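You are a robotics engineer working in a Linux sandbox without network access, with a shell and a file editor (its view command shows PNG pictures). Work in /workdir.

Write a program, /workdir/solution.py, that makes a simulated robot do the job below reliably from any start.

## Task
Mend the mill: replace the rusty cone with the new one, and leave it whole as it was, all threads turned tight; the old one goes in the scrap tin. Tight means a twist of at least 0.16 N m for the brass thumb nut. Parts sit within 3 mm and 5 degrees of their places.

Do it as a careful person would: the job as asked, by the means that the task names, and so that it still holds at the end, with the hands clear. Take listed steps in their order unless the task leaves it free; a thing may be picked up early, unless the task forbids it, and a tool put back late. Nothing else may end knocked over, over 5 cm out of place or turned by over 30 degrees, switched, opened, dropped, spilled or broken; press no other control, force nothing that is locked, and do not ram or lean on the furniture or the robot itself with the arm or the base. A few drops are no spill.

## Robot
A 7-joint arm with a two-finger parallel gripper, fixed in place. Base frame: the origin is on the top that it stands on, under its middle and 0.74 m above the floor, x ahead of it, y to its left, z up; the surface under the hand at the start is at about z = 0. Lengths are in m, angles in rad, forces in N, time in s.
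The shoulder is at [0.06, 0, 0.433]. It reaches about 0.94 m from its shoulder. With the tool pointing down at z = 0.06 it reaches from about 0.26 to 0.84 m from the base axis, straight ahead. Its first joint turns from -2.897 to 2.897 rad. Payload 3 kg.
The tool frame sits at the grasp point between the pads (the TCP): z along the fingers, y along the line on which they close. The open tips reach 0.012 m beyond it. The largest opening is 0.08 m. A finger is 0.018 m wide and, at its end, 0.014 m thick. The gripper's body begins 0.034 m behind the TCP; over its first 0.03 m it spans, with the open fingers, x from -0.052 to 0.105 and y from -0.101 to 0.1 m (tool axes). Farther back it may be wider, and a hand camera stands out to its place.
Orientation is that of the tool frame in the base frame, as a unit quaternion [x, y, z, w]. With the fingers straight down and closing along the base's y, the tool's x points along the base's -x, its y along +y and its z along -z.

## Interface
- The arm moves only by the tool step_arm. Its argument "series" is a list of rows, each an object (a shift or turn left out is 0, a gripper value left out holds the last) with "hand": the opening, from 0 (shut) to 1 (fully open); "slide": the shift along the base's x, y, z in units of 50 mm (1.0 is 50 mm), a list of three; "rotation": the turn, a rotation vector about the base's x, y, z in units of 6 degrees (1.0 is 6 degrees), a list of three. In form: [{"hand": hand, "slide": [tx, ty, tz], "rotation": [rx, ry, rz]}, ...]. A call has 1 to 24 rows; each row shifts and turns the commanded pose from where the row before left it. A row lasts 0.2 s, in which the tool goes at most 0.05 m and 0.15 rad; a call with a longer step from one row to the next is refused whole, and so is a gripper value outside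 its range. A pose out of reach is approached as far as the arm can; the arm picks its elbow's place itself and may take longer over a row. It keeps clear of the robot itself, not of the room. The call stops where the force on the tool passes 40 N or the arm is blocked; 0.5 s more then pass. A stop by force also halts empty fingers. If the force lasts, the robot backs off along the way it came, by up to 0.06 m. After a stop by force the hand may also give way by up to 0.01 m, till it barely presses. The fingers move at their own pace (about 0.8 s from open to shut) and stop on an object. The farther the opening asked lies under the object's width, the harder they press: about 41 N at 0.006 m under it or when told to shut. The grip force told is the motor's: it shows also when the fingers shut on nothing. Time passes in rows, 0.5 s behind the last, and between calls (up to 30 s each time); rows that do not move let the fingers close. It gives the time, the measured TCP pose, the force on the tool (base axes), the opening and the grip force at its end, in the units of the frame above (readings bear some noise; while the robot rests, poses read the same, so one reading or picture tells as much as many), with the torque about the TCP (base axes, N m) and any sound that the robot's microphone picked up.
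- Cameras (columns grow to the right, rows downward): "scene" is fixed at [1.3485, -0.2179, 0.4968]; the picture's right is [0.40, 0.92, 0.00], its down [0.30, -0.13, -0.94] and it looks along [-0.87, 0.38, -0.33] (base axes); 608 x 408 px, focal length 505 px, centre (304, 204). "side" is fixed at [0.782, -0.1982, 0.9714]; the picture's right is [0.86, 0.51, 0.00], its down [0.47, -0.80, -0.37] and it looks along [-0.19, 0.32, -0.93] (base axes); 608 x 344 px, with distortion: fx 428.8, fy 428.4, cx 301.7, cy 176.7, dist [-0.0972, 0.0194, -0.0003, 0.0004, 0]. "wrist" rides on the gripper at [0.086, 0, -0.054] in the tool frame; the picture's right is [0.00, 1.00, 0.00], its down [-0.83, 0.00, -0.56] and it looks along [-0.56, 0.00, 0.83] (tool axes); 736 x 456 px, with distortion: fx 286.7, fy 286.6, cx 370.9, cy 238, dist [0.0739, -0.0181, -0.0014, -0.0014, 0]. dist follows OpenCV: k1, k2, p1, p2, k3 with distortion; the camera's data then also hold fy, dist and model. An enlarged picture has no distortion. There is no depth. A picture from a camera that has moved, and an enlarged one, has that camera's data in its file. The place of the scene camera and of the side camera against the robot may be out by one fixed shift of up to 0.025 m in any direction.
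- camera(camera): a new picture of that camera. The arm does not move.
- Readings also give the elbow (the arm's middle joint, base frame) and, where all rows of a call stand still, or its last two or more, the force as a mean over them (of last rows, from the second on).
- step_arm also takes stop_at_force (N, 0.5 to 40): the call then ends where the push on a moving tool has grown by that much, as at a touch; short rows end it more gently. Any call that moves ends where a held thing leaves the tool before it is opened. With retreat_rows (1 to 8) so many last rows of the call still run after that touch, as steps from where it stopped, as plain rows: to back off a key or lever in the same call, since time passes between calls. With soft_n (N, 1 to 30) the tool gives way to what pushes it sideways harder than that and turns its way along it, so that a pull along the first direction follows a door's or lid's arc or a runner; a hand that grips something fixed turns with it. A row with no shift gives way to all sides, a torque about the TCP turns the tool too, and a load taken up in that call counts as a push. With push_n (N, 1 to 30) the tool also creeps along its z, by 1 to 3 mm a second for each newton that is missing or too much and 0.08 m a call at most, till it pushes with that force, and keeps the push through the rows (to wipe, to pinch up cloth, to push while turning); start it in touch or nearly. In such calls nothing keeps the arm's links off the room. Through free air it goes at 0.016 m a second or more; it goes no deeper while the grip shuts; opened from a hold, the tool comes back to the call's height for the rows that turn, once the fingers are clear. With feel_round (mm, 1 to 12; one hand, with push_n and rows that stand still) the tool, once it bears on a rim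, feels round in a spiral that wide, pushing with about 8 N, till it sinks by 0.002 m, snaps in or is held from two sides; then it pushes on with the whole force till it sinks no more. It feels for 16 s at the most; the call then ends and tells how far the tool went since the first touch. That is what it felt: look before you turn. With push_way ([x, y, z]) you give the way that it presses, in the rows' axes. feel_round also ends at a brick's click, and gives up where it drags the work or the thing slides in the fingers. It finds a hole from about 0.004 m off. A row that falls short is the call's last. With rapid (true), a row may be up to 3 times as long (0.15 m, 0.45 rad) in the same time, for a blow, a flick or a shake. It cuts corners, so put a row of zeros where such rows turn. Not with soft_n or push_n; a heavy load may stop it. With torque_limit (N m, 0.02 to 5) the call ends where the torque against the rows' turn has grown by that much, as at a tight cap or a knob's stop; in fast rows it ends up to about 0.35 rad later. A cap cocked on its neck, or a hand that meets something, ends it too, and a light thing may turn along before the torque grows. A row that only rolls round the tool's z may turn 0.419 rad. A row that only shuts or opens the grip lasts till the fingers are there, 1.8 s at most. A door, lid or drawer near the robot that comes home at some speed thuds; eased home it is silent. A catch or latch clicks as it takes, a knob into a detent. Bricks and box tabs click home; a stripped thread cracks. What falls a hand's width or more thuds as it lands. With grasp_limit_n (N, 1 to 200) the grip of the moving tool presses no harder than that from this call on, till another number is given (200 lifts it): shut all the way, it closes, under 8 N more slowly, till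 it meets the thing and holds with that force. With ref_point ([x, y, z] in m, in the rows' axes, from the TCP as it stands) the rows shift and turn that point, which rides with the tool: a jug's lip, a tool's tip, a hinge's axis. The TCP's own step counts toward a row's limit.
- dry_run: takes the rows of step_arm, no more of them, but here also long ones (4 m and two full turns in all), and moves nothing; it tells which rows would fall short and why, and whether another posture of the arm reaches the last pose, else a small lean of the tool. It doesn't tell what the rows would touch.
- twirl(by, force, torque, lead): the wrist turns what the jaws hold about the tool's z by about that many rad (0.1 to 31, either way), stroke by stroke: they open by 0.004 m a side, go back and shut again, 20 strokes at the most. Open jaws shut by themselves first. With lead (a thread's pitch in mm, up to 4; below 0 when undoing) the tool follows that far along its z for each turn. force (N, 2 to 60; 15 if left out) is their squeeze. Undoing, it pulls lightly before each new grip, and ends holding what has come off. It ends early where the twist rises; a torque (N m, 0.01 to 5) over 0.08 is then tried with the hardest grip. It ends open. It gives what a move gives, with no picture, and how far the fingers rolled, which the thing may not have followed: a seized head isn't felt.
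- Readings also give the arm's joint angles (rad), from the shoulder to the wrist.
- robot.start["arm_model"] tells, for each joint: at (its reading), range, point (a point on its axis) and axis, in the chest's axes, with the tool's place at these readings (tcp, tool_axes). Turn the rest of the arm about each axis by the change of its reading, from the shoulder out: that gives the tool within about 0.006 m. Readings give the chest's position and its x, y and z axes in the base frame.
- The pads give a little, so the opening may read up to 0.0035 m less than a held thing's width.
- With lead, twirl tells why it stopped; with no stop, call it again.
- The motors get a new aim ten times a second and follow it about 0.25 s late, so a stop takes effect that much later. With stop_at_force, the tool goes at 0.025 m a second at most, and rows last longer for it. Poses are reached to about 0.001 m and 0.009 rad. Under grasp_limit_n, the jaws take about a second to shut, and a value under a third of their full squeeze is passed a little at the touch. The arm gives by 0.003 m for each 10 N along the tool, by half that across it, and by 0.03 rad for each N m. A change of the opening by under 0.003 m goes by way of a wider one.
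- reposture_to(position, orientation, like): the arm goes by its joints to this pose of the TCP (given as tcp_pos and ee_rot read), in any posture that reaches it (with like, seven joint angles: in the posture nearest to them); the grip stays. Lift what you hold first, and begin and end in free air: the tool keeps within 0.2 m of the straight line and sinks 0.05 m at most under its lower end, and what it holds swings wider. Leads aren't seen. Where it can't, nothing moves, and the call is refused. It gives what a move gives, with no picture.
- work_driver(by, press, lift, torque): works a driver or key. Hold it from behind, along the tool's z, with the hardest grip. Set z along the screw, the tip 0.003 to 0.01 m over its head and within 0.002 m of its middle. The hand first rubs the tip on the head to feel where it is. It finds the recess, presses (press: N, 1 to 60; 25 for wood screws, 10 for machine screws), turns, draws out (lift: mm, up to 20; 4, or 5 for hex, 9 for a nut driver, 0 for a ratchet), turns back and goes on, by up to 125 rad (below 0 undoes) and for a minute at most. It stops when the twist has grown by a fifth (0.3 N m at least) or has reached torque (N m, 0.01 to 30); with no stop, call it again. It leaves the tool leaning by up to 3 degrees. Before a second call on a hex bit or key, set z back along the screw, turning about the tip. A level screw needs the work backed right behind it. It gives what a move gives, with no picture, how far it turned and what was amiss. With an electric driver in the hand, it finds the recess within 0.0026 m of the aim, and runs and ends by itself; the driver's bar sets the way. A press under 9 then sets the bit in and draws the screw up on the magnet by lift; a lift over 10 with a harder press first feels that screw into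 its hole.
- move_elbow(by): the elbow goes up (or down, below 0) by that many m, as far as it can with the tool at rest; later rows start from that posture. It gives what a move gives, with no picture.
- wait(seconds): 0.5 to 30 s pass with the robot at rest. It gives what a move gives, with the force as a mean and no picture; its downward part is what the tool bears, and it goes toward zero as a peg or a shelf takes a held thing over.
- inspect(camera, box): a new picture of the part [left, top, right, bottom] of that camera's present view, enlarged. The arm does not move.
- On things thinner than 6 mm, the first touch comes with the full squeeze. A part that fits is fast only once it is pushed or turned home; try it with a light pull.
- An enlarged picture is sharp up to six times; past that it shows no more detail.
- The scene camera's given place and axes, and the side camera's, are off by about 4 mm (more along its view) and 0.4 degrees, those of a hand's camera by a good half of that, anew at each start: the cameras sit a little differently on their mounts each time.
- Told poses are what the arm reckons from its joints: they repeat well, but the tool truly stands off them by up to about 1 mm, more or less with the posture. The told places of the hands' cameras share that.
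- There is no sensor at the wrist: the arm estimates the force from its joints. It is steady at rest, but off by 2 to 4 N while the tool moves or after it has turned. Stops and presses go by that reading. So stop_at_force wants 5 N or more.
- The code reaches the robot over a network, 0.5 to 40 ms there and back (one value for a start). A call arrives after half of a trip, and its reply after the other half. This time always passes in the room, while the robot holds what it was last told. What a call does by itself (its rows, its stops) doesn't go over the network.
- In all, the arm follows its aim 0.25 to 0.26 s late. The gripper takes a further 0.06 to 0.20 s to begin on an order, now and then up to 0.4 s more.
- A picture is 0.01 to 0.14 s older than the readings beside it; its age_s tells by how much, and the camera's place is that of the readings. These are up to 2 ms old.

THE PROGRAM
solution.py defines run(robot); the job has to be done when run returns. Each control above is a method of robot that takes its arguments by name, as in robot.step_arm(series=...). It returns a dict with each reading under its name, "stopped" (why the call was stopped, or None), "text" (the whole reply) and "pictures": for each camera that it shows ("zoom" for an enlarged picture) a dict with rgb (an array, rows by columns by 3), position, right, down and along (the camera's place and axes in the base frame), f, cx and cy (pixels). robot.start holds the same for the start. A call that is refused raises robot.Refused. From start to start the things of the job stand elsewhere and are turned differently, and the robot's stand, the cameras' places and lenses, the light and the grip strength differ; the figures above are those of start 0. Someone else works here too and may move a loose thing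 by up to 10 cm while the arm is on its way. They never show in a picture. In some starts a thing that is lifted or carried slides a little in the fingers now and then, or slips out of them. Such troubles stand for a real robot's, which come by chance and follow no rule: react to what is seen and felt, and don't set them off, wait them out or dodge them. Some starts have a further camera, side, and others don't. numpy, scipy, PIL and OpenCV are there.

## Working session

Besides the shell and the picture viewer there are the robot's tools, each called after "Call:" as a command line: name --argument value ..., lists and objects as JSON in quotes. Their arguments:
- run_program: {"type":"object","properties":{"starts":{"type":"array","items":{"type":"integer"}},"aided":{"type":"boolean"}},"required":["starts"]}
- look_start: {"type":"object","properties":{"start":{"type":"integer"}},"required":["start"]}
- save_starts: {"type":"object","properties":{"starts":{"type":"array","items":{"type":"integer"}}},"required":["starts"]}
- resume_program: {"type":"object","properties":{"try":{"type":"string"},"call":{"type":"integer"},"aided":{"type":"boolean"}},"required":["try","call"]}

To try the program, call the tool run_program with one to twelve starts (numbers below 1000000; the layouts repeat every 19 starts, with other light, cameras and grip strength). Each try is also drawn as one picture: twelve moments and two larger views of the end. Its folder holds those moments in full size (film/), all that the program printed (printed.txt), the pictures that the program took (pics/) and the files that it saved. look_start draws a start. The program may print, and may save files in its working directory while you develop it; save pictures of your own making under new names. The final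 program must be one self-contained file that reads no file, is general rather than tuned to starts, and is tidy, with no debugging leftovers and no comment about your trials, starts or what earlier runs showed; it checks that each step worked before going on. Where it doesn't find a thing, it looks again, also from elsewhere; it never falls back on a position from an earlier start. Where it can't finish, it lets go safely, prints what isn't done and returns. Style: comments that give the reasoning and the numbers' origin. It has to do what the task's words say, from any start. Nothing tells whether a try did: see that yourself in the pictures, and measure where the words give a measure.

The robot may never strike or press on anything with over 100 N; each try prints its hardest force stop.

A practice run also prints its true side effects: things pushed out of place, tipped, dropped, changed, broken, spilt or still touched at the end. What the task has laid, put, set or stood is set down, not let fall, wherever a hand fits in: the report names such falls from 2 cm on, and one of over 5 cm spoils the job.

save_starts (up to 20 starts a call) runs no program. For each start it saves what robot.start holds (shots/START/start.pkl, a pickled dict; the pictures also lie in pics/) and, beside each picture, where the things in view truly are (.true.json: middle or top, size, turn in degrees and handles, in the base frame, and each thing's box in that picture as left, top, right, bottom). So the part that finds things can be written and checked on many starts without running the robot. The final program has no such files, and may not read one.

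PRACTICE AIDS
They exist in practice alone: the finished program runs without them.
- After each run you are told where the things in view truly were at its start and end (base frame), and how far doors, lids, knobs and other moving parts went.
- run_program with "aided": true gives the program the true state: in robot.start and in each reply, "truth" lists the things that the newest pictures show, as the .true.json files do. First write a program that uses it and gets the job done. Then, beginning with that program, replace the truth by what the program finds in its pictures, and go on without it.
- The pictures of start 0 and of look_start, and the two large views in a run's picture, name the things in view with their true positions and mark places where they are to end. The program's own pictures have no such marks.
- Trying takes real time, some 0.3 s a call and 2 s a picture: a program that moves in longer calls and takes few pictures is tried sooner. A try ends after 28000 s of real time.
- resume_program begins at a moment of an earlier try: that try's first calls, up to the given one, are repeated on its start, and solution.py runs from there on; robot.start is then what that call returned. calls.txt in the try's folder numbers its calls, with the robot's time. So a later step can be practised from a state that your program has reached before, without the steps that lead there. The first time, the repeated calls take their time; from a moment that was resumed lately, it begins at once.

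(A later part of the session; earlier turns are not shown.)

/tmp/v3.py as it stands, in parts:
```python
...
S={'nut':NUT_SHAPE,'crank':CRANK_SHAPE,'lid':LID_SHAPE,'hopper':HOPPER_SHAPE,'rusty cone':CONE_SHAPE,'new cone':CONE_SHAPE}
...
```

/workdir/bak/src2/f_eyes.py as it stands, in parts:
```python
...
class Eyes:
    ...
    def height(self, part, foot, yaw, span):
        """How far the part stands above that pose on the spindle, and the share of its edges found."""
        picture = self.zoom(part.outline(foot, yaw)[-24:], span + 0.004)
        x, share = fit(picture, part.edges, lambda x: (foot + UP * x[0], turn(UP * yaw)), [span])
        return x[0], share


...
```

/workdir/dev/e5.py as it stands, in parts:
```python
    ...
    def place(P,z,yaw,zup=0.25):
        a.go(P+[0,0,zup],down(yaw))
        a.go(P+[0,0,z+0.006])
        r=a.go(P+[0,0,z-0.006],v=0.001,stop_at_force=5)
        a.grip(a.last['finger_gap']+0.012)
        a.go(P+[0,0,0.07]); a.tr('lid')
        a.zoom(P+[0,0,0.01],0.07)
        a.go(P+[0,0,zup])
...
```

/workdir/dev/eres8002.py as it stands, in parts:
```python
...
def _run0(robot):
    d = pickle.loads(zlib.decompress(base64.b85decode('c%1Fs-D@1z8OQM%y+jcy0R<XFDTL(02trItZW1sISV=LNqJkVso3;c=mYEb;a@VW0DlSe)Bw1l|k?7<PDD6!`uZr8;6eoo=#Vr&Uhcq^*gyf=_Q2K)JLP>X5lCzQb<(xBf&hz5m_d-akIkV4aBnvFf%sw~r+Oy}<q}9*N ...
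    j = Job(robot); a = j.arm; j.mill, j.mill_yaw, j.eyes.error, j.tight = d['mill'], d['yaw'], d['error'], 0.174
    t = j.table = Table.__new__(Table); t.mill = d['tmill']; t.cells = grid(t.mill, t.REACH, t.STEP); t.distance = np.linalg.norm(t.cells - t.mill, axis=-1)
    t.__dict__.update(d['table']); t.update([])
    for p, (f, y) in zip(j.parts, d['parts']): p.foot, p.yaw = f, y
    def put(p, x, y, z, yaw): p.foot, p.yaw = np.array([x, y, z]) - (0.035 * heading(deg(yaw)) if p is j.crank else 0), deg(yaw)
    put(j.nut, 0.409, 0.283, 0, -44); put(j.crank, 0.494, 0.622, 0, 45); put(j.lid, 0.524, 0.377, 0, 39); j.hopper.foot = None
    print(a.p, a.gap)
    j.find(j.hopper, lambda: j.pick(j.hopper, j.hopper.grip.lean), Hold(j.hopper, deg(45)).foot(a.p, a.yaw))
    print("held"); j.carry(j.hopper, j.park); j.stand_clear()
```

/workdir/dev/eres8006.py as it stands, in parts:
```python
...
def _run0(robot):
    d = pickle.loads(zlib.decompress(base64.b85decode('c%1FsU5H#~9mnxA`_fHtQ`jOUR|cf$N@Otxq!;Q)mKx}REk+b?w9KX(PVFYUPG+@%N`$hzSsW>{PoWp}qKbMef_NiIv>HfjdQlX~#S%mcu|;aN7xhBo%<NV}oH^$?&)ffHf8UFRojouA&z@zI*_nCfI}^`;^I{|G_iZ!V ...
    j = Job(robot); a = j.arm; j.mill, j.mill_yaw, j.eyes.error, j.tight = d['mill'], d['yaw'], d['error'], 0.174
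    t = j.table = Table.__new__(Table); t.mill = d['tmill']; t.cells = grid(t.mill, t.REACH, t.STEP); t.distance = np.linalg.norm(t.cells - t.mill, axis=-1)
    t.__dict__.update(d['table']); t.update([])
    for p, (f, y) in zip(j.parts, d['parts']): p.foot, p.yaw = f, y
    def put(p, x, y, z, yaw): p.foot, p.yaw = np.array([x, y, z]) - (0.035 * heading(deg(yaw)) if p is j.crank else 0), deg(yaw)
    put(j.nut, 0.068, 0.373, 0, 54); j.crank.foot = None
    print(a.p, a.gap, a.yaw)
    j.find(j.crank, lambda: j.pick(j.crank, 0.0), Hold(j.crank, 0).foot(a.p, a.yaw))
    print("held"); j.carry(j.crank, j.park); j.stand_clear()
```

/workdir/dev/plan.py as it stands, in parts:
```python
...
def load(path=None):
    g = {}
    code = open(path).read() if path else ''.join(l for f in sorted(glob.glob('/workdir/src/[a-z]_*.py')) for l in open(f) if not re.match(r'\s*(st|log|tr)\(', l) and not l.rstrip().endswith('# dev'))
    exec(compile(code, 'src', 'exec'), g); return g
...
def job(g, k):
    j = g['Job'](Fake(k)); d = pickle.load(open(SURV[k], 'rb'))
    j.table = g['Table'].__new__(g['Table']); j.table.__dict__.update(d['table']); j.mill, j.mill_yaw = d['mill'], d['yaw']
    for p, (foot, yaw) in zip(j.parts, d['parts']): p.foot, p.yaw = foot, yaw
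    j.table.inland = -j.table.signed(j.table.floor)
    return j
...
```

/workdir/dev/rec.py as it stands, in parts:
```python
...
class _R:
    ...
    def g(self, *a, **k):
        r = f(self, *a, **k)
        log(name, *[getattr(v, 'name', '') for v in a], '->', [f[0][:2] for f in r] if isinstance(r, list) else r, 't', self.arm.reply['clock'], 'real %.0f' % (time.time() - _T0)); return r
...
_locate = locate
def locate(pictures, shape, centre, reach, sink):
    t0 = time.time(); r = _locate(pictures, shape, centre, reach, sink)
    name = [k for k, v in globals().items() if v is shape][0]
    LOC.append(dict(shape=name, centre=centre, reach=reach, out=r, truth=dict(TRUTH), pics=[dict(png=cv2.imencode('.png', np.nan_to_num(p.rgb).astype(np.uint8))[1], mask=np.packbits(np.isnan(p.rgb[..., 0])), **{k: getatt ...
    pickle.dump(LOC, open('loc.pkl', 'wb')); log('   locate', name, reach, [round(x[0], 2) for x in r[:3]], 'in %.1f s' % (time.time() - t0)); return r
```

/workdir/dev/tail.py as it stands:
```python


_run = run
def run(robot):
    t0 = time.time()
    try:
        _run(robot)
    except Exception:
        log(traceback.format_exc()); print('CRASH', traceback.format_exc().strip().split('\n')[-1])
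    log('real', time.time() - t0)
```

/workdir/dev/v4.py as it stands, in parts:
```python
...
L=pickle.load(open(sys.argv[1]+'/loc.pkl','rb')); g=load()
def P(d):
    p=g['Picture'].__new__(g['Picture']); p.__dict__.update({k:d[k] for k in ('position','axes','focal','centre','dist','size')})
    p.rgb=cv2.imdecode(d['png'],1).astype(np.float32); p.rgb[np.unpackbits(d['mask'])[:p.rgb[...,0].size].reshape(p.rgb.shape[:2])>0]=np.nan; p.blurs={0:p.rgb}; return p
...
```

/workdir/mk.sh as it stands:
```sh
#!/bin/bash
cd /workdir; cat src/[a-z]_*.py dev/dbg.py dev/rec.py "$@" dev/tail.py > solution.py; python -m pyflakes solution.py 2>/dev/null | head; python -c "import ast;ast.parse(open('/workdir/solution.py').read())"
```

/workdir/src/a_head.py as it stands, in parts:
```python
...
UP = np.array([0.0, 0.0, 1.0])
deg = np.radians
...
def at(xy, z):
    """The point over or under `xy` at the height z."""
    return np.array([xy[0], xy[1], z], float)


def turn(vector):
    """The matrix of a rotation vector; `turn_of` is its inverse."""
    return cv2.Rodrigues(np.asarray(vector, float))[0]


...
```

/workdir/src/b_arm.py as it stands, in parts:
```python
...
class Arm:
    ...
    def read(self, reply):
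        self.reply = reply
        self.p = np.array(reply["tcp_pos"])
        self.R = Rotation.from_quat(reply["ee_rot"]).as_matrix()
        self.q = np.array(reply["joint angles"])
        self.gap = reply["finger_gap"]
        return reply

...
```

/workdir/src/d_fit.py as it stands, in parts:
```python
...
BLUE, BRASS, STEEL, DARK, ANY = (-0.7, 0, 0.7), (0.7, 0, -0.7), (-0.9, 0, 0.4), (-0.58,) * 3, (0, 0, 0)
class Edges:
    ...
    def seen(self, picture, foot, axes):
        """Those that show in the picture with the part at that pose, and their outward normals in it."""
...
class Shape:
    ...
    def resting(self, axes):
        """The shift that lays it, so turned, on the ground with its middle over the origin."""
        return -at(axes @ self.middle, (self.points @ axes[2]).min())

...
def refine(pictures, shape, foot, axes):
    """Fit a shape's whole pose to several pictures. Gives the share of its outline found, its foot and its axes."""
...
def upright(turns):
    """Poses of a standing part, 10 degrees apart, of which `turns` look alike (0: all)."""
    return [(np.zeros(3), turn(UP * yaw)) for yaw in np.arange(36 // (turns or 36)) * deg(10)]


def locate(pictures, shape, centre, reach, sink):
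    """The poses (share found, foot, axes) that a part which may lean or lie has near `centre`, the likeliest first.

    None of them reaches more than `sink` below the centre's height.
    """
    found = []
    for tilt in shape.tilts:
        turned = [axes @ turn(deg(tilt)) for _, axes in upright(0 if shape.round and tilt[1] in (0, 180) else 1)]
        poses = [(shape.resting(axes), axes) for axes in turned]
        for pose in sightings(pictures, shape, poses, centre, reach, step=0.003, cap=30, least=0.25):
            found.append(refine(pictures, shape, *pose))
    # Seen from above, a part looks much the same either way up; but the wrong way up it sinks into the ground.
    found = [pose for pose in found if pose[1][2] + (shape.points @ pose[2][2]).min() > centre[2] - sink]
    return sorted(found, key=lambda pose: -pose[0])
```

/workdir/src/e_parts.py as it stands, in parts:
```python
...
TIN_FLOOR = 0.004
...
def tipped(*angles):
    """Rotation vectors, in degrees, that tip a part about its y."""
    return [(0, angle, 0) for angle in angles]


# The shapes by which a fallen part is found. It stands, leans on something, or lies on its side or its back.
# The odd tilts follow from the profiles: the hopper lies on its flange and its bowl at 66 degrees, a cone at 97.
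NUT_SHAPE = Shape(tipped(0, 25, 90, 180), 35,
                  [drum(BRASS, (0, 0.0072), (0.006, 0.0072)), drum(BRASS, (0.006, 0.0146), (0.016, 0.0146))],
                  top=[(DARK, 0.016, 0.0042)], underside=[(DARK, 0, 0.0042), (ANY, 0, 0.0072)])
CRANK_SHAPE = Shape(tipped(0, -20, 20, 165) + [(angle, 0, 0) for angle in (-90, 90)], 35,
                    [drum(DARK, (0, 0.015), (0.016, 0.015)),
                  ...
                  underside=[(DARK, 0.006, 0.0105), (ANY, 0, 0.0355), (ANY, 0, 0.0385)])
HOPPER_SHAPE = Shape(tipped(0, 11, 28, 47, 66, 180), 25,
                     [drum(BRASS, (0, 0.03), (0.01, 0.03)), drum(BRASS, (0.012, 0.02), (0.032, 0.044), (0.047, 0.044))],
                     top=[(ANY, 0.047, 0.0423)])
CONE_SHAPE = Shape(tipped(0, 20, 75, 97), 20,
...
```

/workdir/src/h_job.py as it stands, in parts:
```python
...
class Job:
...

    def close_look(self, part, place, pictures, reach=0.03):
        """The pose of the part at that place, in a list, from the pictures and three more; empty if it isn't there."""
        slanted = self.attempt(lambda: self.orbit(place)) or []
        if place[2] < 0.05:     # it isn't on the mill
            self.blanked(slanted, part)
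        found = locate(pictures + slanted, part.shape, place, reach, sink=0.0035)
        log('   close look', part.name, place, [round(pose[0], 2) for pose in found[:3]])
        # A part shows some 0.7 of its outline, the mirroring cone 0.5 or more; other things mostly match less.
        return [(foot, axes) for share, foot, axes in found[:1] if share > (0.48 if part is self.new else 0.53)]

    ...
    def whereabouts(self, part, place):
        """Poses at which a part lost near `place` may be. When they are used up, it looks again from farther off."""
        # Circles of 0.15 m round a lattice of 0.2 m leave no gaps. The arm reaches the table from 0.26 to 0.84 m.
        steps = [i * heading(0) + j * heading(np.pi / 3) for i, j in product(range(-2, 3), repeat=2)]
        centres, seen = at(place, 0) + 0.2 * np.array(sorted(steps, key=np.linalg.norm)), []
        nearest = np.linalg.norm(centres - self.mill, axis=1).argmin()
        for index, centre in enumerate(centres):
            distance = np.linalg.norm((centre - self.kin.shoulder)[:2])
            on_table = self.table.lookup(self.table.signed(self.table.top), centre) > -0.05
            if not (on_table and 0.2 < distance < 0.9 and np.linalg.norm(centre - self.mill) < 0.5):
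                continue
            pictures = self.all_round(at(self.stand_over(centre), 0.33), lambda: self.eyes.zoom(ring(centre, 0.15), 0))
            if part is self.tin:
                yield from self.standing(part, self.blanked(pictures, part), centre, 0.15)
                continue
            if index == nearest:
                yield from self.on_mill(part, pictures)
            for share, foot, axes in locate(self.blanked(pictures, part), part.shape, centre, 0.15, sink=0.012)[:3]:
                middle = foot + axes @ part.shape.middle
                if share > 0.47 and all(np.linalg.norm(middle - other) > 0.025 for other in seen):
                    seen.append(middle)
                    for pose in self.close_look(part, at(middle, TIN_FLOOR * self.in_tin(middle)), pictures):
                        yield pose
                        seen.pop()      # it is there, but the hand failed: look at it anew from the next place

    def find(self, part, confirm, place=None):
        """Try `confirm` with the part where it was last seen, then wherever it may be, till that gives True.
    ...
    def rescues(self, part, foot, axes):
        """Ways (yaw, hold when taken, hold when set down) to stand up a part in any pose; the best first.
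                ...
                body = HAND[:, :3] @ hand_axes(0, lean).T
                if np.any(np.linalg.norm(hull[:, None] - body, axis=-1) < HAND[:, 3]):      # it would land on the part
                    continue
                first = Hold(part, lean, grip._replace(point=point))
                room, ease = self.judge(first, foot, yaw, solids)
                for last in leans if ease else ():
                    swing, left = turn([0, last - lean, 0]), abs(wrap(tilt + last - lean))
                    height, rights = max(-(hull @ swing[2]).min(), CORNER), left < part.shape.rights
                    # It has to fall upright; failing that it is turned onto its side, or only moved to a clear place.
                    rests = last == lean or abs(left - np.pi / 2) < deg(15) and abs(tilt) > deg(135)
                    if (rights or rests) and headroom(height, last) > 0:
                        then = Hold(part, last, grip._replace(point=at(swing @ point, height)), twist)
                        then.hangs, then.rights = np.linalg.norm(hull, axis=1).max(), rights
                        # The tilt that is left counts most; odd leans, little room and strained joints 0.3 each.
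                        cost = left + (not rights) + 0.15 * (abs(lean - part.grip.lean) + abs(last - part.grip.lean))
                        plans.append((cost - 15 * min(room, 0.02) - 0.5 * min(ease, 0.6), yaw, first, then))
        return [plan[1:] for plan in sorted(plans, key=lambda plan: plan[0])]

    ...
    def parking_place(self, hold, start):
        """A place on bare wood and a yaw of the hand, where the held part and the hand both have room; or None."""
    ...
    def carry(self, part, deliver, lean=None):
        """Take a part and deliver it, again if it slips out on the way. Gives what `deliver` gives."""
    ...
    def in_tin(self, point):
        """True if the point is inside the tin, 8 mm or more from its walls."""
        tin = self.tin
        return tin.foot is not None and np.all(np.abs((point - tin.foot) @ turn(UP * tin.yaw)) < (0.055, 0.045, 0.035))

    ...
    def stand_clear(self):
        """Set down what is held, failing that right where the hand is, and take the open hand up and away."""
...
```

View /workdir/m.png

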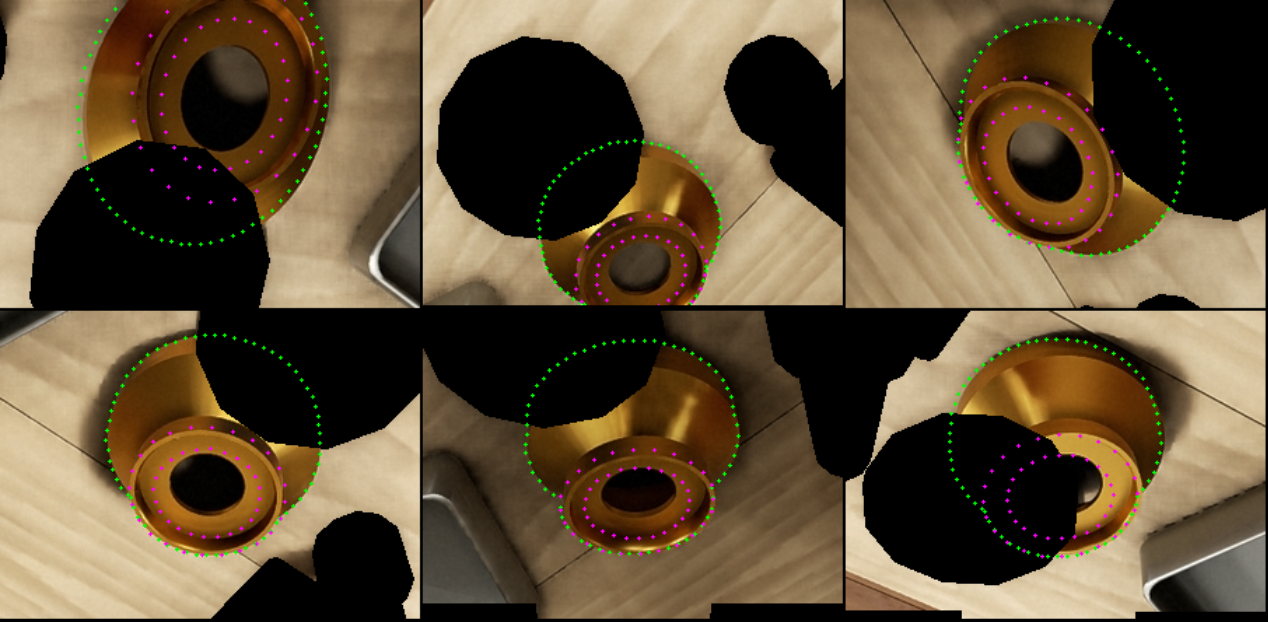

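```bash
cd /workdir && python - <<'E'
import re
def sub(f,a,b):
    s=open(f).read(); assert s.count(a)==1,(f,a,s.count(a)); open(f,'w').write(s.replace(a,b))
sub('src/d_fit.py','''def locate(pictures, shape, centre, reach, sink):
    """The poses (share found, foot, axes) that a part which may lean or lie has near `centre`, the likeliest first.

    None of them reaches more than `sink` below the centre's height.
    """
    found = []
''','''def locate(pictures, shape, centre, reach, sink, hints=()):
    """The poses (share found, foot, axes) that a part which may lean or lie has near `centre`, the likeliest first.

    None of them reaches more than `sink` below the centre's height. `hints` are poses that are tried as well.
    """
    found = [refine(pictures, shape, *pose) for pose in hints]
''')
sub('src/e_parts.py','''# The odd tilts follow from the profiles: the hopper lies on its flange and its bowl at 66 degrees, a cone at 97.
''','''# The odd tilts follow from the profiles: the hopper lies on its flange and its bowl at 66 degrees, a cone at 97,
# and the overturned crank on its hub and its knob at -164.
''')
sub('src/e_parts.py','tipped(0, -20, 20, 165) + [','tipped(0, -20, 20, -164) + [')
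sub('src/e_parts.py','tipped(0, 11, 28, 47, 66, 180), 25','tipped(0, 11, 28, 47, 66, 165, 180), 25')
sub('src/e_parts.py','top=[(ANY, 0.047, 0.0423)])','top=[(ANY, 0.047, 0.0423)], underside=[(DARK, 0.005, 0.015)])')
sub('src/h_job.py','def close_look(self, part, place, pictures, reach=0.03):','def close_look(self, part, place, pictures, reach=0.03, hints=()):')
sub('src/h_job.py','place, reach, sink=0.0035)','place, reach, sink=0.0035, hints=hints)')
sub('src/h_job.py','''                if share > 0.47 and all(np.linalg.norm(middle - other) > 0.025 for other in seen):
                    seen.append(middle)
                    for pose in self.close_look(part, at(middle, TIN_FLOOR * self.in_tin(middle)), pictures):
''','''                # A place that has had its close look gets another only if it matches clearly better from here.
                if share > max([0.47] + [old + 0.1 for other, old in seen if np.linalg.norm(middle - other) < 0.025]):
                    seen.append((middle, share))
                    ground = at(middle, TIN_FLOOR * self.in_tin(middle))
                    for pose in self.close_look(part, ground, pictures, hints=[(foot, axes)]):
''')
sub('dev/rec.py','''def locate(pictures, shape, centre, reach, sink):
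    t0 = time.time(); r = _locate(pictures, shape, centre, reach, sink)''','''def locate(pictures, shape, centre, reach, sink, hints=()):
    t0 = time.time(); r = _locate(pictures, shape, centre, reach, sink, hints)''')
sub('dev/rec.py',"[round(x[0], 2) for x in r[:3]], 'in","[(round(float(x[0]), 2), round(np.degrees(np.arccos(x[2][2, 2])))) for x in r[:3]], 'in")
sub('src/h_job.py',"[round(pose[0], 2) for pose in found[:3]])","[round(float(pose[0]), 2) for pose in found[:3]])")
E
grep -n "def load" -A8 dev/plan.py
cd dev && cat > t1.py <<'E'
import sys
from v5 import *
for i in map(int,sys.argv[2:]):
    l=L[i]; ps=[P(d) for d in l['pics']]
    r=g['locate'](ps,g[l['shape']],l['centre'],l['reach'],0.0035 if l['reach']<0.1 else 0.012)
    print(i,l['reach'],[(round(float(s),2),round(np.degrees(np.arccos(a[2,2])))) for s,f,a in r[:4]], r[0][1])
E
python t1.py ../runs/083_start8006 11 16 23 26 28 32 58; python t1.py ../runs/082_start8002 0 2 3 8
python - <<'E'
import sys; sys.argv=['x','../runs/082_start8002']
from v5 import *
l=L[3]; ps=[P(d) for d in l['pics']]; S=g['HOPPER_SHAPE']
s,f,a=L[8]['out'][0]
for z in (0.002,0.003,0.004,0.005,0.006,0.007):
  for rad in (0.0145,0.015,0.0155):
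    S.marks[-1]=[(g['DARK'],z,rad)]
    r=g['refine'](ps,S,f,a); print(z,rad,round(r[0],3),r[1],round(np.degrees(np.arccos(r[2][2,2])),1),'lowest %.4f'%(r[1][2]+(S.points@r[2][2]).min()))
E
```

```text
5:def load(path=None):
6-    g = {}
7-    code = open(path).read() if path else ''.join(l for f in sorted(glob.glob('/workdir/src/[a-z]_*.py')) for l in open(f) if not re.match(r'\s*(st|log|tr)\(', l) and not l.rstrip().endswith('# dev'))
8-    exec(compile(code, 'src', 'exec'), g); return g
9-SURV = {}
10-for f in sorted(glob.glob('/workdir/runs/*/survey.pkl')):
11-    SURV[int(re.search(r'start(\d+)', f)[1]) % 19] = f
12-class Fake:
13-    def __init__(s, k): s.start = start(k)
11 0.15 [(0.56, 97), (0.56, 84), (0.53, 84), (0.49, 92)] [0.4268 0.6614 0.0249]
16 0.03 [(0.84, 164), (0.5, 22), (0.48, 8), (0.41, 18)] [0.4791 0.6095 0.0187]
23 0.15 [(0.85, 164), (0.72, 86), (0.66, 15), (0.63, 24)] [0.4785 0.6097 0.0193]
26 0.03 [(0.8, 164), (0.6, 8), (0.53, 24), (0.44, 19)] [0.4789 0.6097 0.0187]
28 0.03 [(0.85, 164), (0.62, 23), (0.41, 24), (0.34, 86)] [0.4775 0.6076 0.0187]
32 0.03 [(0.82, 164), (0.52, 26), (0.34, 80), (0.33, 88)] [0.3978 0.3611 0.0185]
58 0.15 [(0.77, 161), (0.67, 25), (0.46, 62), (0.46, 95)] [0.3974 0.3619 0.0185]
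0 0.15 [(0.49, 168), (0.45, 171), (0.36, 45), (0.31, 52)] [0.4818 0.4289 0.0532]
2 0.15 [(0.58, 174), (0.44, 167), (0.29, 68), (0.29, 25)] [0.4849 0.4264 0.0534]
3 0.03 [(0.68, 174), (0.66, 174), (0.28, 8), (0.27, 24)] [0.4849 0.4269 0.0529]
8 0.15 [(0.82, 173), (0.82, 173), (0.32, 55), (0.25, 60)] [0.4846 0.4286 0.0544]
0.002 0.0145 0.443 [0.4858 0.4205 0.0546] 174.5 lowest 0.0037
0.002 0.015 0.404 [0.4862 0.4188 0.0551] 172.8 lowest 0.0029
0.002 0.0155 0.44 [0.4861 0.42   0.0548] 174.2 lowest 0.0036
0.003 0.0145 0.433 [0.4857 0.4205 0.0546] 174.6 lowest 0.0037
0.003 0.015 0.44 [0.486  0.4212 0.0545] 175.8 lowest 0.0044
0.003 0.0155 0.447 [0.486  0.4207 0.0544] 174.9 lowest 0.0037
0.004 0.0145 0.458 [0.4853 0.4241 0.0537] 178.1 lowest 0.0052
0.004 0.015 0.442 [0.4866 0.4207 0.0546] 175.1 lowest 0.0040
0.004 0.0155 0.385 [0.4851 0.4176 0.0556] 171.0 lowest 0.0024
0.005 0.0145 0.499 [0.4853 0.4249 0.0534] 177.9 lowest 0.0049
0.005 0.015 0.452 [0.4858 0.4224 0.0543] 177.0 lowest 0.0050
0.005 0.0155 0.457 [0.4856 0.4218 0.0544] 176.2 lowest 0.0046
0.006 0.0145 0.489 [0.4851 0.4235 0.0537] 177.3 lowest 0.0047
0.006 0.015 0.43 [0.4859 0.4232 0.0539] 178.0 lowest 0.0054
0.006 0.0155 0.456 [0.4854 0.4229 0.054 ] 177.3 lowest 0.0050
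0.007 0.0145 0.519 [0.4846 0.4253 0.0534] 176.0 lowest 0.0035
0.007 0.015 0.44 [0.4859 0.4214 0.0543] 175.8 lowest 0.0042
0.007 0.0155 0.447 [0.4854 0.4223 0.054 ] 176.7 lowest 0.0046
```

```bash
cd /workdir && ./mk.sh dev/eres8006.py
```

```text
(no output)
```

Call:
resume_program --try "081_start8006" --call 109 --aided true

```text
start 8006: the program ran to its end; ended at 606 s after 188 calls; force stops 0; side effects: none; picture: runs/084_start8006/film.png
truly, at the start (base frame, m): new cone middle [0.156, 0.497, 0.045], turned -72.0 degrees; brass hopper middle [0.233, 0.403, 0.117], turned 45.0 degrees; hopper lid middle [0.233, 0.403, 0.146], turned 45.0 degrees; mill crank middle [0.258, 0.428, 0.176], turned 45.0 degrees; brass thumb nut middle [0.233, 0.403, 0.182], turned 45.0 degrees; scrap top [0.367, 0.623, 0.004], turned 176.0 degrees
truly, at the end (base frame, m): new cone middle [0.156, 0.497, 0.045], turned -72.0 degrees; brass hopper middle [0.233, 0.403, 0.117], turned 45.0 degrees; hopper lid middle [0.234, 0.403, 0.146], turned 45.0 degrees; mill crank middle [0.337, 0.484, 0.014], turned 46.0 degrees; rusty cone middle [0.234, 0.403, 0.128], turned 46.0 degrees; scrap top [0.367, 0.624, 0.004], turned 177.0 degrees; scrap tin middle [0.367, 0.624, 0.015], turned 177.0 degrees
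[0.2328 0.4021 0.2449] 0.0454 0.7858900806478145
looking for the crank
CRASH <run_path>.Dropped: the crank slipped out of the fingers
```

```bash
cd /workdir && grep -v "best yaw" runs/084_start8006/log.txt | cut -c1-230 | tail -50
```

```text
   TRUE mill crank [0.468, 0.573, 0.01] -106.0 163 [-0.023, 0.043]
   askew crank yaw, lean, last [236.0776   0.       0.    ] [0.4769 0.6059 0.0155] [0.0039 0.     0.0164]
parking_place   -> (array([0.4284, 0.4477, 0.    ]), np.float64(-0.06845848386832443)) t 560.6 real 322
parking_place   -> (array([0.4284, 0.4477, 0.    ]), np.float64(-0.06845848386832443)) t 590.1 real 339
   # mill crank HELD [-0.0316  0.0103  0.0062] yaw 17 tilt 164 t 594.9
   STOP stopped in row 24: the held thing left the tool; the commanded pose is now the measured one | tcp [0.4325 0.4495 0.2785] t 605.5 gap 0.0 in park g set_down travel move line send
   # mill crank SLID [0.0963 0.0311 0.2646] by [0.1279 0.0208 0.2585] yaw 46 tilt 90 t 605.5 tcp [0.4325 0.4495 0.2785] gap 0.0
Traceback (most recent call last):
  File "solution.py", line 1983, in run
    _run(robot)
    ~~~~^^^^^^^
  File "solution.py", line 1950, in run
    note(robot.start); _run0(_R(robot))
                       ~~~~~^^^^^^^^^^^
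  File "solution.py", line 1975, in _run0
    j.find(j.crank, lambda: j.pick(j.crank, 0.0), Hold(j.crank, 0).foot(a.p, a.yaw))
    ~~~~~~^^^^^^^^^^^^^^^^^^^^^^^^^^^^^^^^^^^^^^^^^^^^^^^^^^^^^^^^^^^^^^^^^^^^^^^^^^
  File "solution.py", line 1311, in find
    if self.rescue(part, foot, axes) or self.attempt(lambda: self.shove(part, foot, axes)):
       ~~~~~~~~~~~^^^^^^^^^^^^^^^^^^
  File "solution.py", line 1943, in g
    r = f(self, *a, **k)
  File "solution.py", line 1469, in rescue
    self.park(wish)
    ~~~~~~~~~^^^^^^
  File "solution.py", line 1592, in park
    if self.set_down(*place, early):
       ~~~~~~~~~~~~~^^^^^^^^^^^^^^^
  File "solution.py", line 1943, in g
    r = f(self, *a, **k)
  File "solution.py", line 1531, in set_down
    self.travel(tcp, yaw, hold.lean)
    ~~~~~~~~~~~^^^^^^^^^^^^^^^^^^^^^
  File "solution.py", line 1123, in travel
    arm.move(at(leg, height), *leg[2:])
    ~~~~~~~~^^^^^^^^^^^^^^^^^^^^^^^^^^^
  File "solution.py", line 223, in move
    if self.line(p, yaw, lean, speed):
       ~~~~~~~~~^^^^^^^^^^^^^^^^^^^^^
  File "solution.py", line 217, in line
    return self.send(poses, **options)
           ~~~~~~~~~^^^^^^^^^^^^^^^^^^
  File "solution.py", line 186, in send
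    self.check_hold()
    ~~~~~~~~~~~~~~~^^
  File "solution.py", line 200, in check_hold
    raise Dropped("the %s slipped out of the fingers" % part.name)
<run_path>.Dropped: the crank slipped out of the fingers

real 363.5184977054596
```

```bash
cd /workdir/dev && cat plan.py | sed -n 14,60p; cat > t2.py <<'E'
from plan import *
g=load(); deg=np.radians; turn=g['turn']; UP=g['UP']
j=job(g,8006%19) if 'job' in globals() else None
E
python t2.py
```

```text
    def camera(s, camera): return s.start
def job(g, k):
    j = g['Job'](Fake(k)); d = pickle.load(open(SURV[k], 'rb'))
    j.table = g['Table'].__new__(g['Table']); j.table.__dict__.update(d['table']); j.mill, j.mill_yaw = d['mill'], d['yaw']
    for p, (foot, yaw) in zip(j.parts, d['parts']): p.foot, p.yaw = foot, yaw
    j.table.inland = -j.table.signed(j.table.floor)
    return j
def park_all(g, j, n=4):
    out = []
    for part in j.parts[:n]:
        hold = g['Hold'](part, part.grip.lean); yaw = j.way_to_grip(hold, part.foot, part.yaw, j.solids(part, False))
        hold.twist = part.twist = g['wrap'](part.yaw - yaw); part.foot = None
        place = j.parking_place(hold, yaw)
        if place is None: out.append(None); continue
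        part.foot, part.yaw = place[0], place[1] + hold.twist
        out.append((j.table.lookup(j.table.inland, part.foot), np.linalg.norm(part.foot - j.mill), j.judge(hold, place[0], place[1], j.solids(part))[0]))
    return out
def draw(j, extra=()):
    t = j.table; im = np.zeros(t.bare.shape + (3,), np.uint8) + 60
    im[t.floor] = (110, 50, 40); im[t.bare] = (215, 200, 160)
    cols = [(255, 140, 0), (0, 0, 0), (0, 0, 255), (255, 230, 0), (150, 40, 0), (255, 255, 255), (130, 130, 130), (170, 90, 50)]
    for p, c in list(zip(j.parts, cols))[::-1]:
        if p.foot is not None:
            for s in p.placed(): im[s.beside(t.cells) < 0] = c
    for pts in extra:
        idx = np.clip(np.round((pts[:, :2] - t.cells[0, 0, :2]) / t.STEP).astype(int), 0, len(im) - 1); im[idx[:, 0], idx[:, 1]] = (255, 0, 255)
    d = np.linalg.norm((t.cells - j.kin.shoulder)[..., :2], axis=-1); im[(np.abs(d - 0.34) < 0.002) | (np.abs(d - 0.78) < 0.002)] = (0, 160, 0)
    return im[20:-20, 20:-20][::-1, ::-1]
if __name__ == '__main__':
    g = load(*sys.argv[1:]); tiles = []; A = []
    for k in range(19):
        j = job(g, k); o = park_all(g, j); tiles.append(draw(j)); A.append(o)
    A = np.array([[x or (np.nan,) * 3 for x in o] for o in A])
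    for i, n in enumerate(('nut', 'crank', 'lid', 'hopper')):
        print(n, 'inland cm', np.round(A[:, i, 0] * 100).astype(int), 'mean dist %.2f min room %.3f' % (A[:, i, 1].mean(), A[:, i, 2].min()))
    sheet(tiles, 7, '/tmp/m.png')
```

```bash
cd /workdir/dev && cat > t2.py <<'E'
from plan import *
import time
g=load(); deg=np.radians; turn=g['turn']; UP=g['UP']
j=job(g,8006%19); j.kept=[]
def trial(part,xy,yaw,tilt):
    axes=turn(UP*deg(yaw))@turn([0,deg(tilt),0]); foot=g['at'](xy,0)+part.shape.resting(axes)
    part.foot=None; j.arm.yaw=0
    t0=time.time(); plans=j.rescues(part,foot,axes); out=None; tried=[]
    for y,first,then in plans:
        if len(tried) == 8 or any(abs(then.lean - lean) < deg(8) and abs(y - way) < 0.1 for way, lean in tried): continue
        tried.append((y, then.lean))
        if j.parking_place(then,y): out=np.round(np.degrees([y,first.lean,then.lean])),then.rights,np.round(then.grip,3); break
    print(part.name,xy,yaw,len(plans),'best',plans and np.round(np.degrees([plans[0][0],plans[0][1].lean,plans[0][2].lean])),'chosen',out,'%.0f s'%(time.time()-t0))
if __name__=='__main__':
  for xy in ((0.428,0.448),(0.468,0.573)):
    for yaw in range(0,360,45): trial(j.crank,xy,yaw,-164)
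E
python t2.py
```

```text
crank (0.428, 0.448) 0 177 best [  0. -18.  53.] chosen (array([  0., -18.,  53.]), np.False_, array([-0.005,  0.   ,  0.018])) 1 s
crank (0.428, 0.448) 45 103 best [225. -28.  80.] chosen (array([225., -28.,  80.]), np.False_, array([-0.005,  0.   ,  0.081])) 1 s
crank (0.428, 0.448) 90 72 best [ 90. -20.  53.] chosen (array([ 90., -20.,  53.]), np.False_, array([-0.005,  0.   ,  0.018])) 1 s
crank (0.428, 0.448) 135 76 best [135. -30.  53.] chosen (array([135., -30.,  53.]), np.False_, array([-0.004,  0.   ,  0.018])) 1 s
crank (0.428, 0.448) 180 77 best [180. -30.  53.] chosen (array([180., -30.,  53.]), np.False_, array([-0.004,  0.   ,  0.018])) 1 s
crank (0.428, 0.448) 225 74 best [225. -30.  53.] chosen (array([225., -30.,  53.]), np.False_, array([-0.004,  0.   ,  0.018])) 1 s
crank (0.428, 0.448) 270 58 best [ 90. -30.  80.] chosen (array([ 90., -30.,  80.]), np.False_, array([-0.005,  0.   ,  0.081])) 1 s
crank (0.428, 0.448) 315 135 best [-45.  50. -63.] chosen (array([-45.,  50., -63.]), np.False_, array([0.005, 0.   , 0.081])) 1 s
crank (0.468, 0.573) 0 53 best [ 0. -7. 53.] chosen (array([ 0., -7., 53.]), np.False_, array([-0.005,  0.   ,  0.02 ])) 1 s
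crank (0.468, 0.573) 45 84 best [ 45. -30.  53.] chosen (array([ 45., -30.,  53.]), np.False_, array([-0.004,  0.   ,  0.018])) 2 s
crank (0.468, 0.573) 90 0 best [] chosen None 1 s
crank (0.468, 0.573) 135 0 best [] chosen None 0 s
crank (0.468, 0.573) 180 0 best [] chosen None 0 s
crank (0.468, 0.573) 225 0 best [] chosen None 0 s
crank (0.468, 0.573) 270 58 best [ 90. -30.  80.] chosen (array([ 90., -30.,  80.]), np.False_, array([-0.005,  0.   ,  0.081])) 1 s
crank (0.468, 0.573) 315 142 best [135. -22.  80.] chosen (array([135., -22.,  80.]), np.False_, array([-0.005,  0.   ,  0.083])) 1 s
```

```bash
cd /workdir && python - <<'E'
def sub(f,a,b):
    s=open(f).read(); assert s.count(a)==1,(f,a,s.count(a)); open(f,'w').write(s.replace(a,b))
sub('src/h_job.py','''                    # It has to fall upright; failing that it is turned onto its side, or only moved to a clear place.
                    rests = last == lean or abs(left - np.pi / 2) < deg(15) and abs(tilt) > deg(135)
''','''                    # It has to fall upright. Failing that it is only moved to a clear place or, if overturned, set
                    # on its side; then its gripped end goes lowest, so that it hasn't far to fall.
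                    rests = last == lean or abs(left - np.pi / 2) < deg(25) and abs(tilt) > deg(135) and height < 0.05
''')
E
cd dev; python t2.py; python - <<'E'
for n,old,new in (('8006',"j.crank.foot = None","j.crank.foot = np.array([0.44,0.52,0])"),('8002',"j.hopper.foot = None","j.hopper.foot = np.array([0.42,0.49,0])")):
    s=open('eres%s.py'%n).read().replace(old,new)
    s=s[:s.index('    j.find(')]+'    j.carry(j.%s, j.park); print("parked"); j.stand_clear()\n'%old.split('.')[1]
    open('eres%s.py'%n,'w').write(s)
E
cd ..; ./mk.sh dev/eres8006.py
```

```text
crank (0.428, 0.448) 0 137 best [  0. -18.  53.] chosen (array([  0., -18.,  53.]), np.False_, array([-0.005,  0.   ,  0.018])) 1 s
crank (0.428, 0.448) 45 68 best [45. -7. 53.] chosen (array([45., -7., 53.]), np.False_, array([-0.005,  0.   ,  0.02 ])) 1 s
crank (0.428, 0.448) 90 115 best [ 90. -20.  53.] chosen (array([ 90., -20.,  53.]), np.False_, array([-0.005,  0.   ,  0.018])) 1 s
crank (0.428, 0.448) 135 129 best [135. -30.  53.] chosen (array([135., -30.,  53.]), np.False_, array([-0.004,  0.   ,  0.018])) 1 s
crank (0.428, 0.448) 180 127 best [180. -30.  53.] chosen (array([180., -30.,  53.]), np.False_, array([-0.004,  0.   ,  0.018])) 1 s
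crank (0.428, 0.448) 225 124 best [225. -30.  53.] chosen (array([225., -30.,  53.]), np.False_, array([-0.004,  0.   ,  0.018])) 1 s
crank (0.428, 0.448) 270 28 best [ 90.  22. -32.] chosen (array([ 90.,  22., -32.]), np.False_, array([0.006, 0.   , 0.02 ])) 1 s
crank (0.428, 0.448) 315 67 best [135.  22. -32.] chosen (array([135.,  22., -32.]), np.False_, array([0.006, 0.   , 0.02 ])) 1 s
crank (0.468, 0.573) 0 83 best [ 0. -7. 53.] chosen (array([ 0., -7., 53.]), np.False_, array([-0.005,  0.   ,  0.02 ])) 1 s
crank (0.468, 0.573) 45 140 best [ 45. -30.  53.] chosen (array([ 45., -30.,  53.]), np.False_, array([-0.004,  0.   ,  0.018])) 2 s
crank (0.468, 0.573) 90 0 best [] chosen None 1 s
crank (0.468, 0.573) 135 0 best [] chosen None 0 s
crank (0.468, 0.573) 180 0 best [] chosen None 0 s
crank (0.468, 0.573) 225 0 best [] chosen None 0 s
crank (0.468, 0.573) 270 28 best [ 90.  22. -32.] chosen (array([ 90.,  22., -32.]), np.False_, array([0.006, 0.   , 0.02 ])) 1 s
crank (0.468, 0.573) 315 82 best [135.  20. -32.] chosen (array([135.,  20., -32.]), np.False_, array([0.006, 0.   , 0.02 ])) 1 s
```

Call:
resume_program --try "081_start8006" --call 109 --aided true

```text
start 8006: the program ran to its end; ended at 768 s after 264 calls; force stops 0; side effects: none; picture: runs/085_start8006/film.png
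truly, at the start (base frame, m): new cone middle [0.156, 0.497, 0.045], turned -72.0 degrees; brass hopper middle [0.233, 0.403, 0.117], turned 45.0 degrees; hopper lid middle [0.233, 0.403, 0.146], turned 45.0 degrees; mill crank middle [0.258, 0.428, 0.176], turned 45.0 degrees; brass thumb nut middle [0.233, 0.403, 0.182], turned 45.0 degrees; scrap top [0.367, 0.623, 0.004], turned 176.0 degrees
truly, at the end (base frame, m): new cone middle [0.156, 0.497, 0.045], turned -72.0 degrees; brass hopper middle [0.233, 0.403, 0.117], turned 45.0 degrees; hopper lid middle [0.234, 0.403, 0.146], turned 45.0 degrees; mill crank middle [0.401, 0.317, 0.019], turned -18.0 degrees; brass thumb nut middle [0.068, 0.373, 0.008], turned 54.0 degrees; rusty cone middle [0.233, 0.403, 0.128], turned 45.0 degrees; scrap top [0.367, 0.624, 0.004], turned 177.0 degrees
[0.2328 0.4021 0.2449] 0.0454 0.7858900806478145
looking for the crank
looking for the crank
looking for the crank
looking for the crank
looking for the crank
looking for the crank
parked
```

```bash
cd /workdir && grep -v "best yaw" runs/085_start8006/log.txt | cut -c1-190 | tail -90; ./mk.sh dev/eres8002.py
```

```text
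   pose crank [0.4788 0.6099 0.0184] tilt 164
   TRUE mill crank [0.468, 0.573, 0.01] -106.0 163 [-0.023, 0.043]
   askew crank yaw, lean, last [58.8222  2.5    55.    ] [0.4768 0.6066 0.0155] [-0.0047  0.      0.0211]
parking_place   -> (array([0.4134, 0.4027, 0.    ]), np.float64(1.0266405072512734)) t 220.9 real 38
parking_place   -> (array([0.4134, 0.4027, 0.    ]), np.float64(1.0266405072512734)) t 239.7 real 52
   # mill crank HELD [ 0.0334 -0.0094  0.0071] yaw -164 tilt 163 t 245.8
   # mill crank SLID [ 0.0337 -0.0089  0.0077] by [0.0003 0.0006 0.0006] yaw -143 tilt 111 t 248.5 tcp [0.4105 0.3986 0.3799] gap 0.0286
   # mill crank free [0.403 0.348 0.01 ] yaw -92 tilt 161 t 261.6
set_down    -> True t 261.6 real 80
   # mill crank MOVED [0.4   0.348 0.01 ] by [-0.003  0.     0.   ] yaw -96 tilt 163 t 263.9 tcp [0.4321 0.4342 0.0499] gap 0.0446
rescue crank   -> True t 263.9 real 82
  check crank moved [0. 0.] err [ 9.8 19.9] yaw err 140.1 share 0.17
pick crank  -> False t 275.7 real 90
   locate CRANK_SHAPE 0.15 [(0.79, 163), (0.63, 23), (0.53, 177)] in 7.1 s
   locate CRANK_SHAPE 0.03 [(0.79, 164), (0.79, 164), (0.45, 6)] in 4.9 s
   close look crank [0.399  0.3415 0.    ] [0.79, 0.79, 0.45]
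   pose crank [0.4022 0.3869 0.0187] tilt 164
   TRUE mill crank [0.4, 0.348, 0.01] -96.0 163 [-0.023, 0.043]
   askew crank yaw, lean, last [101.2137 -27.5     52.5   ] [0.403  0.3831 0.0155] [-0.0039  0.      0.0182]
parking_place   -> (array([0.4284, 0.4177, 0.    ]), np.float64(1.2429135308146524)) t 308.1 real 122
parking_place   -> (array([0.4284, 0.4177, 0.    ]), np.float64(1.2429135308146524)) t 330.5 real 132
   # mill crank HELD [ 0.0327  0.0097 -0.0104] yaw 163 tilt 163 t 336.5
   # mill crank SLID [ 0.0332  0.0099 -0.0095] by [0.0005 0.0001 0.0009] yaw 158 tilt 136 t 338.2 tcp [0.4031 0.3834 0.3802] gap 0.0286
   # mill crank SLID [ 0.0327  0.0097 -0.01  ] by [-0.0005 -0.0002 -0.0005] yaw 68 tilt 83 t 342.9 tcp [0.4268 0.4139 0.3798] gap 0.0286
   # mill crank free [0.387 0.378 0.014] yaw -163 tilt 90 t 356.2
set_down    -> True t 356.2 real 157
rescue crank   -> True t 358.6 real 158
  check crank moved [0. 0.] err [ 7.9 29.8] yaw err -109.2 share 0.22
pick crank  -> False t 370.4 real 163
   locate CRANK_SHAPE 0.15 [(0.52, 21), (0.51, 7), (0.47, 22)] in 6.7 s
   locate CRANK_SHAPE 0.03 [(0.69, 90), (0.51, 6), (0.42, 92)] in 5.5 s
   close look crank [0.3847 0.37   0.    ] [0.69, 0.51, 0.42]
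   pose crank [0.4253 0.3707 0.0166] tilt 90
   TRUE mill crank [0.387, 0.378, 0.014] -163.0 90 [-0.003, 0.031]
   askew crank yaw, lean, last [106.4404 -22.5    -22.5   ] [0.3495 0.3734 0.0155] [0.024  0.072  0.0155]
parking_place   -> (array([0.3834, 0.4927, 0.    ]), np.float64(3.428532563645052)) t 404.2 real 195
parking_place   -> (array([0.3834, 0.4927, 0.    ]), np.float64(3.428532563645052)) t 428.1 real 206
   # mill crank HELD [ 0.0062 -0.0378  0.0002] yaw 90 tilt 90 t 433.0
   # mill crank free [0.376 0.455 0.014] yaw -74 tilt 90 t 449.3
set_down    -> True t 449.3 real 224
rescue crank   -> True t 451.6 real 224
  check crank moved [0. 0.] err [16.7  4. ] yaw err -1.9 share 0.39
pick crank  -> False t 463.2 real 230
   locate CRANK_SHAPE 0.15 [(0.67, 94), (0.54, 88), (0.47, 91)] in 7.0 s
   locate CRANK_SHAPE 0.03 [(0.71, 93), (0.71, 93), (0.43, 10)] in 5.7 s
   close look crank [0.3788 0.4479 0.    ] [0.71, 0.71, 0.43]
   pose crank [0.3849 0.4938 0.014 ] tilt 93
   TRUE mill crank [0.376, 0.455, 0.014] -74.0 90 [-0.003, 0.031]
   askew crank yaw, lean, last [194.688 -15.    -15.   ] [0.38   0.4181 0.0155] [0.0239 0.072  0.0173]
parking_place   -> (array([0.4434, 0.4327, 0.    ]), np.float64(-0.2672452041335185)) t 494.8 real 262
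parking_place   -> (array([0.4434, 0.4327, 0.    ]), np.float64(-0.2672452041335185)) t 524.0 real 280
   # mill crank HELD [ 0.0059 -0.037   0.0008] yaw 90 tilt 90 t 528.9
   # mill crank free [0.471 0.461 0.014] yaw 75 tilt 90 t 554.1
set_down    -> True t 554.1 real 313
rescue crank   -> True t 556.5 real 315
  check crank moved [0. 0.] err [-17.9   5. ] yaw err -0.6 share 0.42
pick crank  -> False t 567.9 real 322
   locate CRANK_SHAPE 0.15 [(0.71, 93), (0.54, 82), (0.51, 108)] in 6.1 s
   locate CRANK_SHAPE 0.03 [(0.71, 92), (0.71, 92), (0.45, 89)] in 5.1 s
   close look crank [0.4712 0.4696 0.    ] [0.71, 0.71, 0.45]
   pose crank [0.4427 0.4331 0.0149] tilt 92
   TRUE mill crank [0.471, 0.461, 0.014] 75.0 90 [-0.003, 0.031]
   askew crank yaw, lean, last [163.8055 -20.      57.5   ] [0.4858 0.4955 0.0155] [-0.0046 -0.072   0.0272]
parking_place   -> (array([0.3684, 0.3577, 0.    ]), np.float64(1.2881486028539806)) t 600.3 real 359
   # mill crank MOVED [0.437 0.417 0.014] by [-0.034 -0.044  0.   ] yaw 76 tilt 90 t 620.0 tcp [0.4858 0.4943 0.0751] gap 0.0458
   # mill crank MOVED [0.422 0.397 0.014] by [-0.015 -0.02   0.   ] yaw 76 tilt 90 t 621.0 tcp [0.4858 0.4949 0.0503] gap 0.0458
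width      [0.486  0.4959 0.0157] yaw 163.8 F [0.0, 1.1, 0.1] gap 0.0 q [ 0.6  1.1  0.3  1.5  0.1  0.8 -2.2] t 626.5 
rescue crank   -> True t 627.6 real 378
   locate CRANK_SHAPE 0.15 [(0.75, 89), (0.49, 9), (0.46, 100)] in 6.1 s
   locate CRANK_SHAPE 0.03 [(0.74, 93), (0.5, 91), (0.42, 2)] in 5.2 s
   close look crank [0.4216 0.413  0.    ] [0.74, 0.5, 0.42]
   pose crank [0.3943 0.3686 0.0153] tilt 93
   TRUE mill crank [0.422, 0.397, 0.014] 76.0 90 [-0.003, 0.031]
   askew crank yaw, lean, last [165.1201 -30.      57.5   ] [0.4359 0.432  0.0155] [-0.0008 -0.072   0.0252]
parking_place   -> (array([0.3684, 0.3577, 0.    ]), np.float64(1.3110924021165045)) t 666.1 real 422
parking_place   -> (array([0.3684, 0.3577, 0.    ]), np.float64(1.3110924021165045)) t 691.9 real 440
   # mill crank HELD [-0.0046  0.0372  0.0044] yaw -89 tilt 90 t 697.9
   # mill crank SLID [-0.0047  0.0378  0.0037] by [-0.      0.0006 -0.0006] yaw -92 tilt 60 t 699.8 tcp [0.4359 0.4324 0.3799] gap 0.0229
   # mill crank SLID [-0.0043  0.0372  0.0046] by [ 0.0004 -0.0006  0.0009] yaw -92 tilt 3 t 707.1 tcp [0.4383 0.3388 0.3791] gap 0.0229
   # mill crank free [0.402 0.348 0.019] yaw -17 tilt 0 t 719.9
set_down    -> True t 719.9 real 469
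rescue crank   -> True t 722.2 real 470
  check crank moved [1.  0.7] err [1.2 0.7] yaw err 2.4 share 0.71
  check crank moved [-0.   0.1] err [1.1 0.9] yaw err 0.2 share 0.62
pick crank  -> True t 745.2 real 488
parking_place   -> (array([0.3684, 0.3277, 0.    ]), np.float64(2.8485295455212896)) t 745.2 real 489
   # mill crank HELD [ 0.0346  0.0004 -0.005 ] yaw 180 tilt 0 t 749.7
   # mill crank free [0.401 0.317 0.019] yaw -18 tilt 0 t 762.8
set_down    -> True t 762.8 real 508
real 511.0282709598541
```

Call:
resume_program --try "081_start8002" --call 148 --aided true

```text
start 8002: the program ran to its end; ended at 359 s after 48 calls; force stops 0; side effects: none; picture: runs/086_start8002/film.png
truly, at the start (base frame, m): new cone middle [0.415, 0.364, 0.045], turned -175.0 degrees; brass hopper middle [0.304, 0.403, 0.117], turned 45.0 degrees; hopper lid middle [0.304, 0.403, 0.146], turned 45.0 degrees; mill crank middle [0.329, 0.428, 0.176], turned 45.0 degrees; brass thumb nut middle [0.304, 0.403, 0.182], turned 45.0 degrees; scrap top [0.607, 0.516, 0.004], turned 21.0 degrees; poppy mill leaflet middle [0.055, 0.497, 0.133], turned 47.0 degrees
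truly, at the end (base frame, m): new cone middle [0.415, 0.364, 0.045], turned -175.0 degrees; brass hopper middle [0.311, 0.569, 0.037], turned -118.0 degrees; hopper lid middle [0.524, 0.376, 0.012], turned 39.0 degrees; mill crank middle [0.494, 0.622, 0.019], turned 45.0 degrees; brass thumb nut middle [0.409, 0.283, 0.008], turned -44.0 degrees; rusty cone middle [0.304, 0.403, 0.128], turned 45.0 degrees; scrap top [0.607, 0.516, 0.004], turned 21.0 degrees; scrap tin middle [0.607, 0.516, 0.015], turned 21.0 degrees; poppy mill leaflet middle [0.055, 0.497, 0.133], turned 47.0 degrees
[0.4217 0.4516 0.2534] 0.016
looking for the hopper
CRASH <run_path>.Blocked: the arm cannot reach [0.375 0.568 0.057]
```

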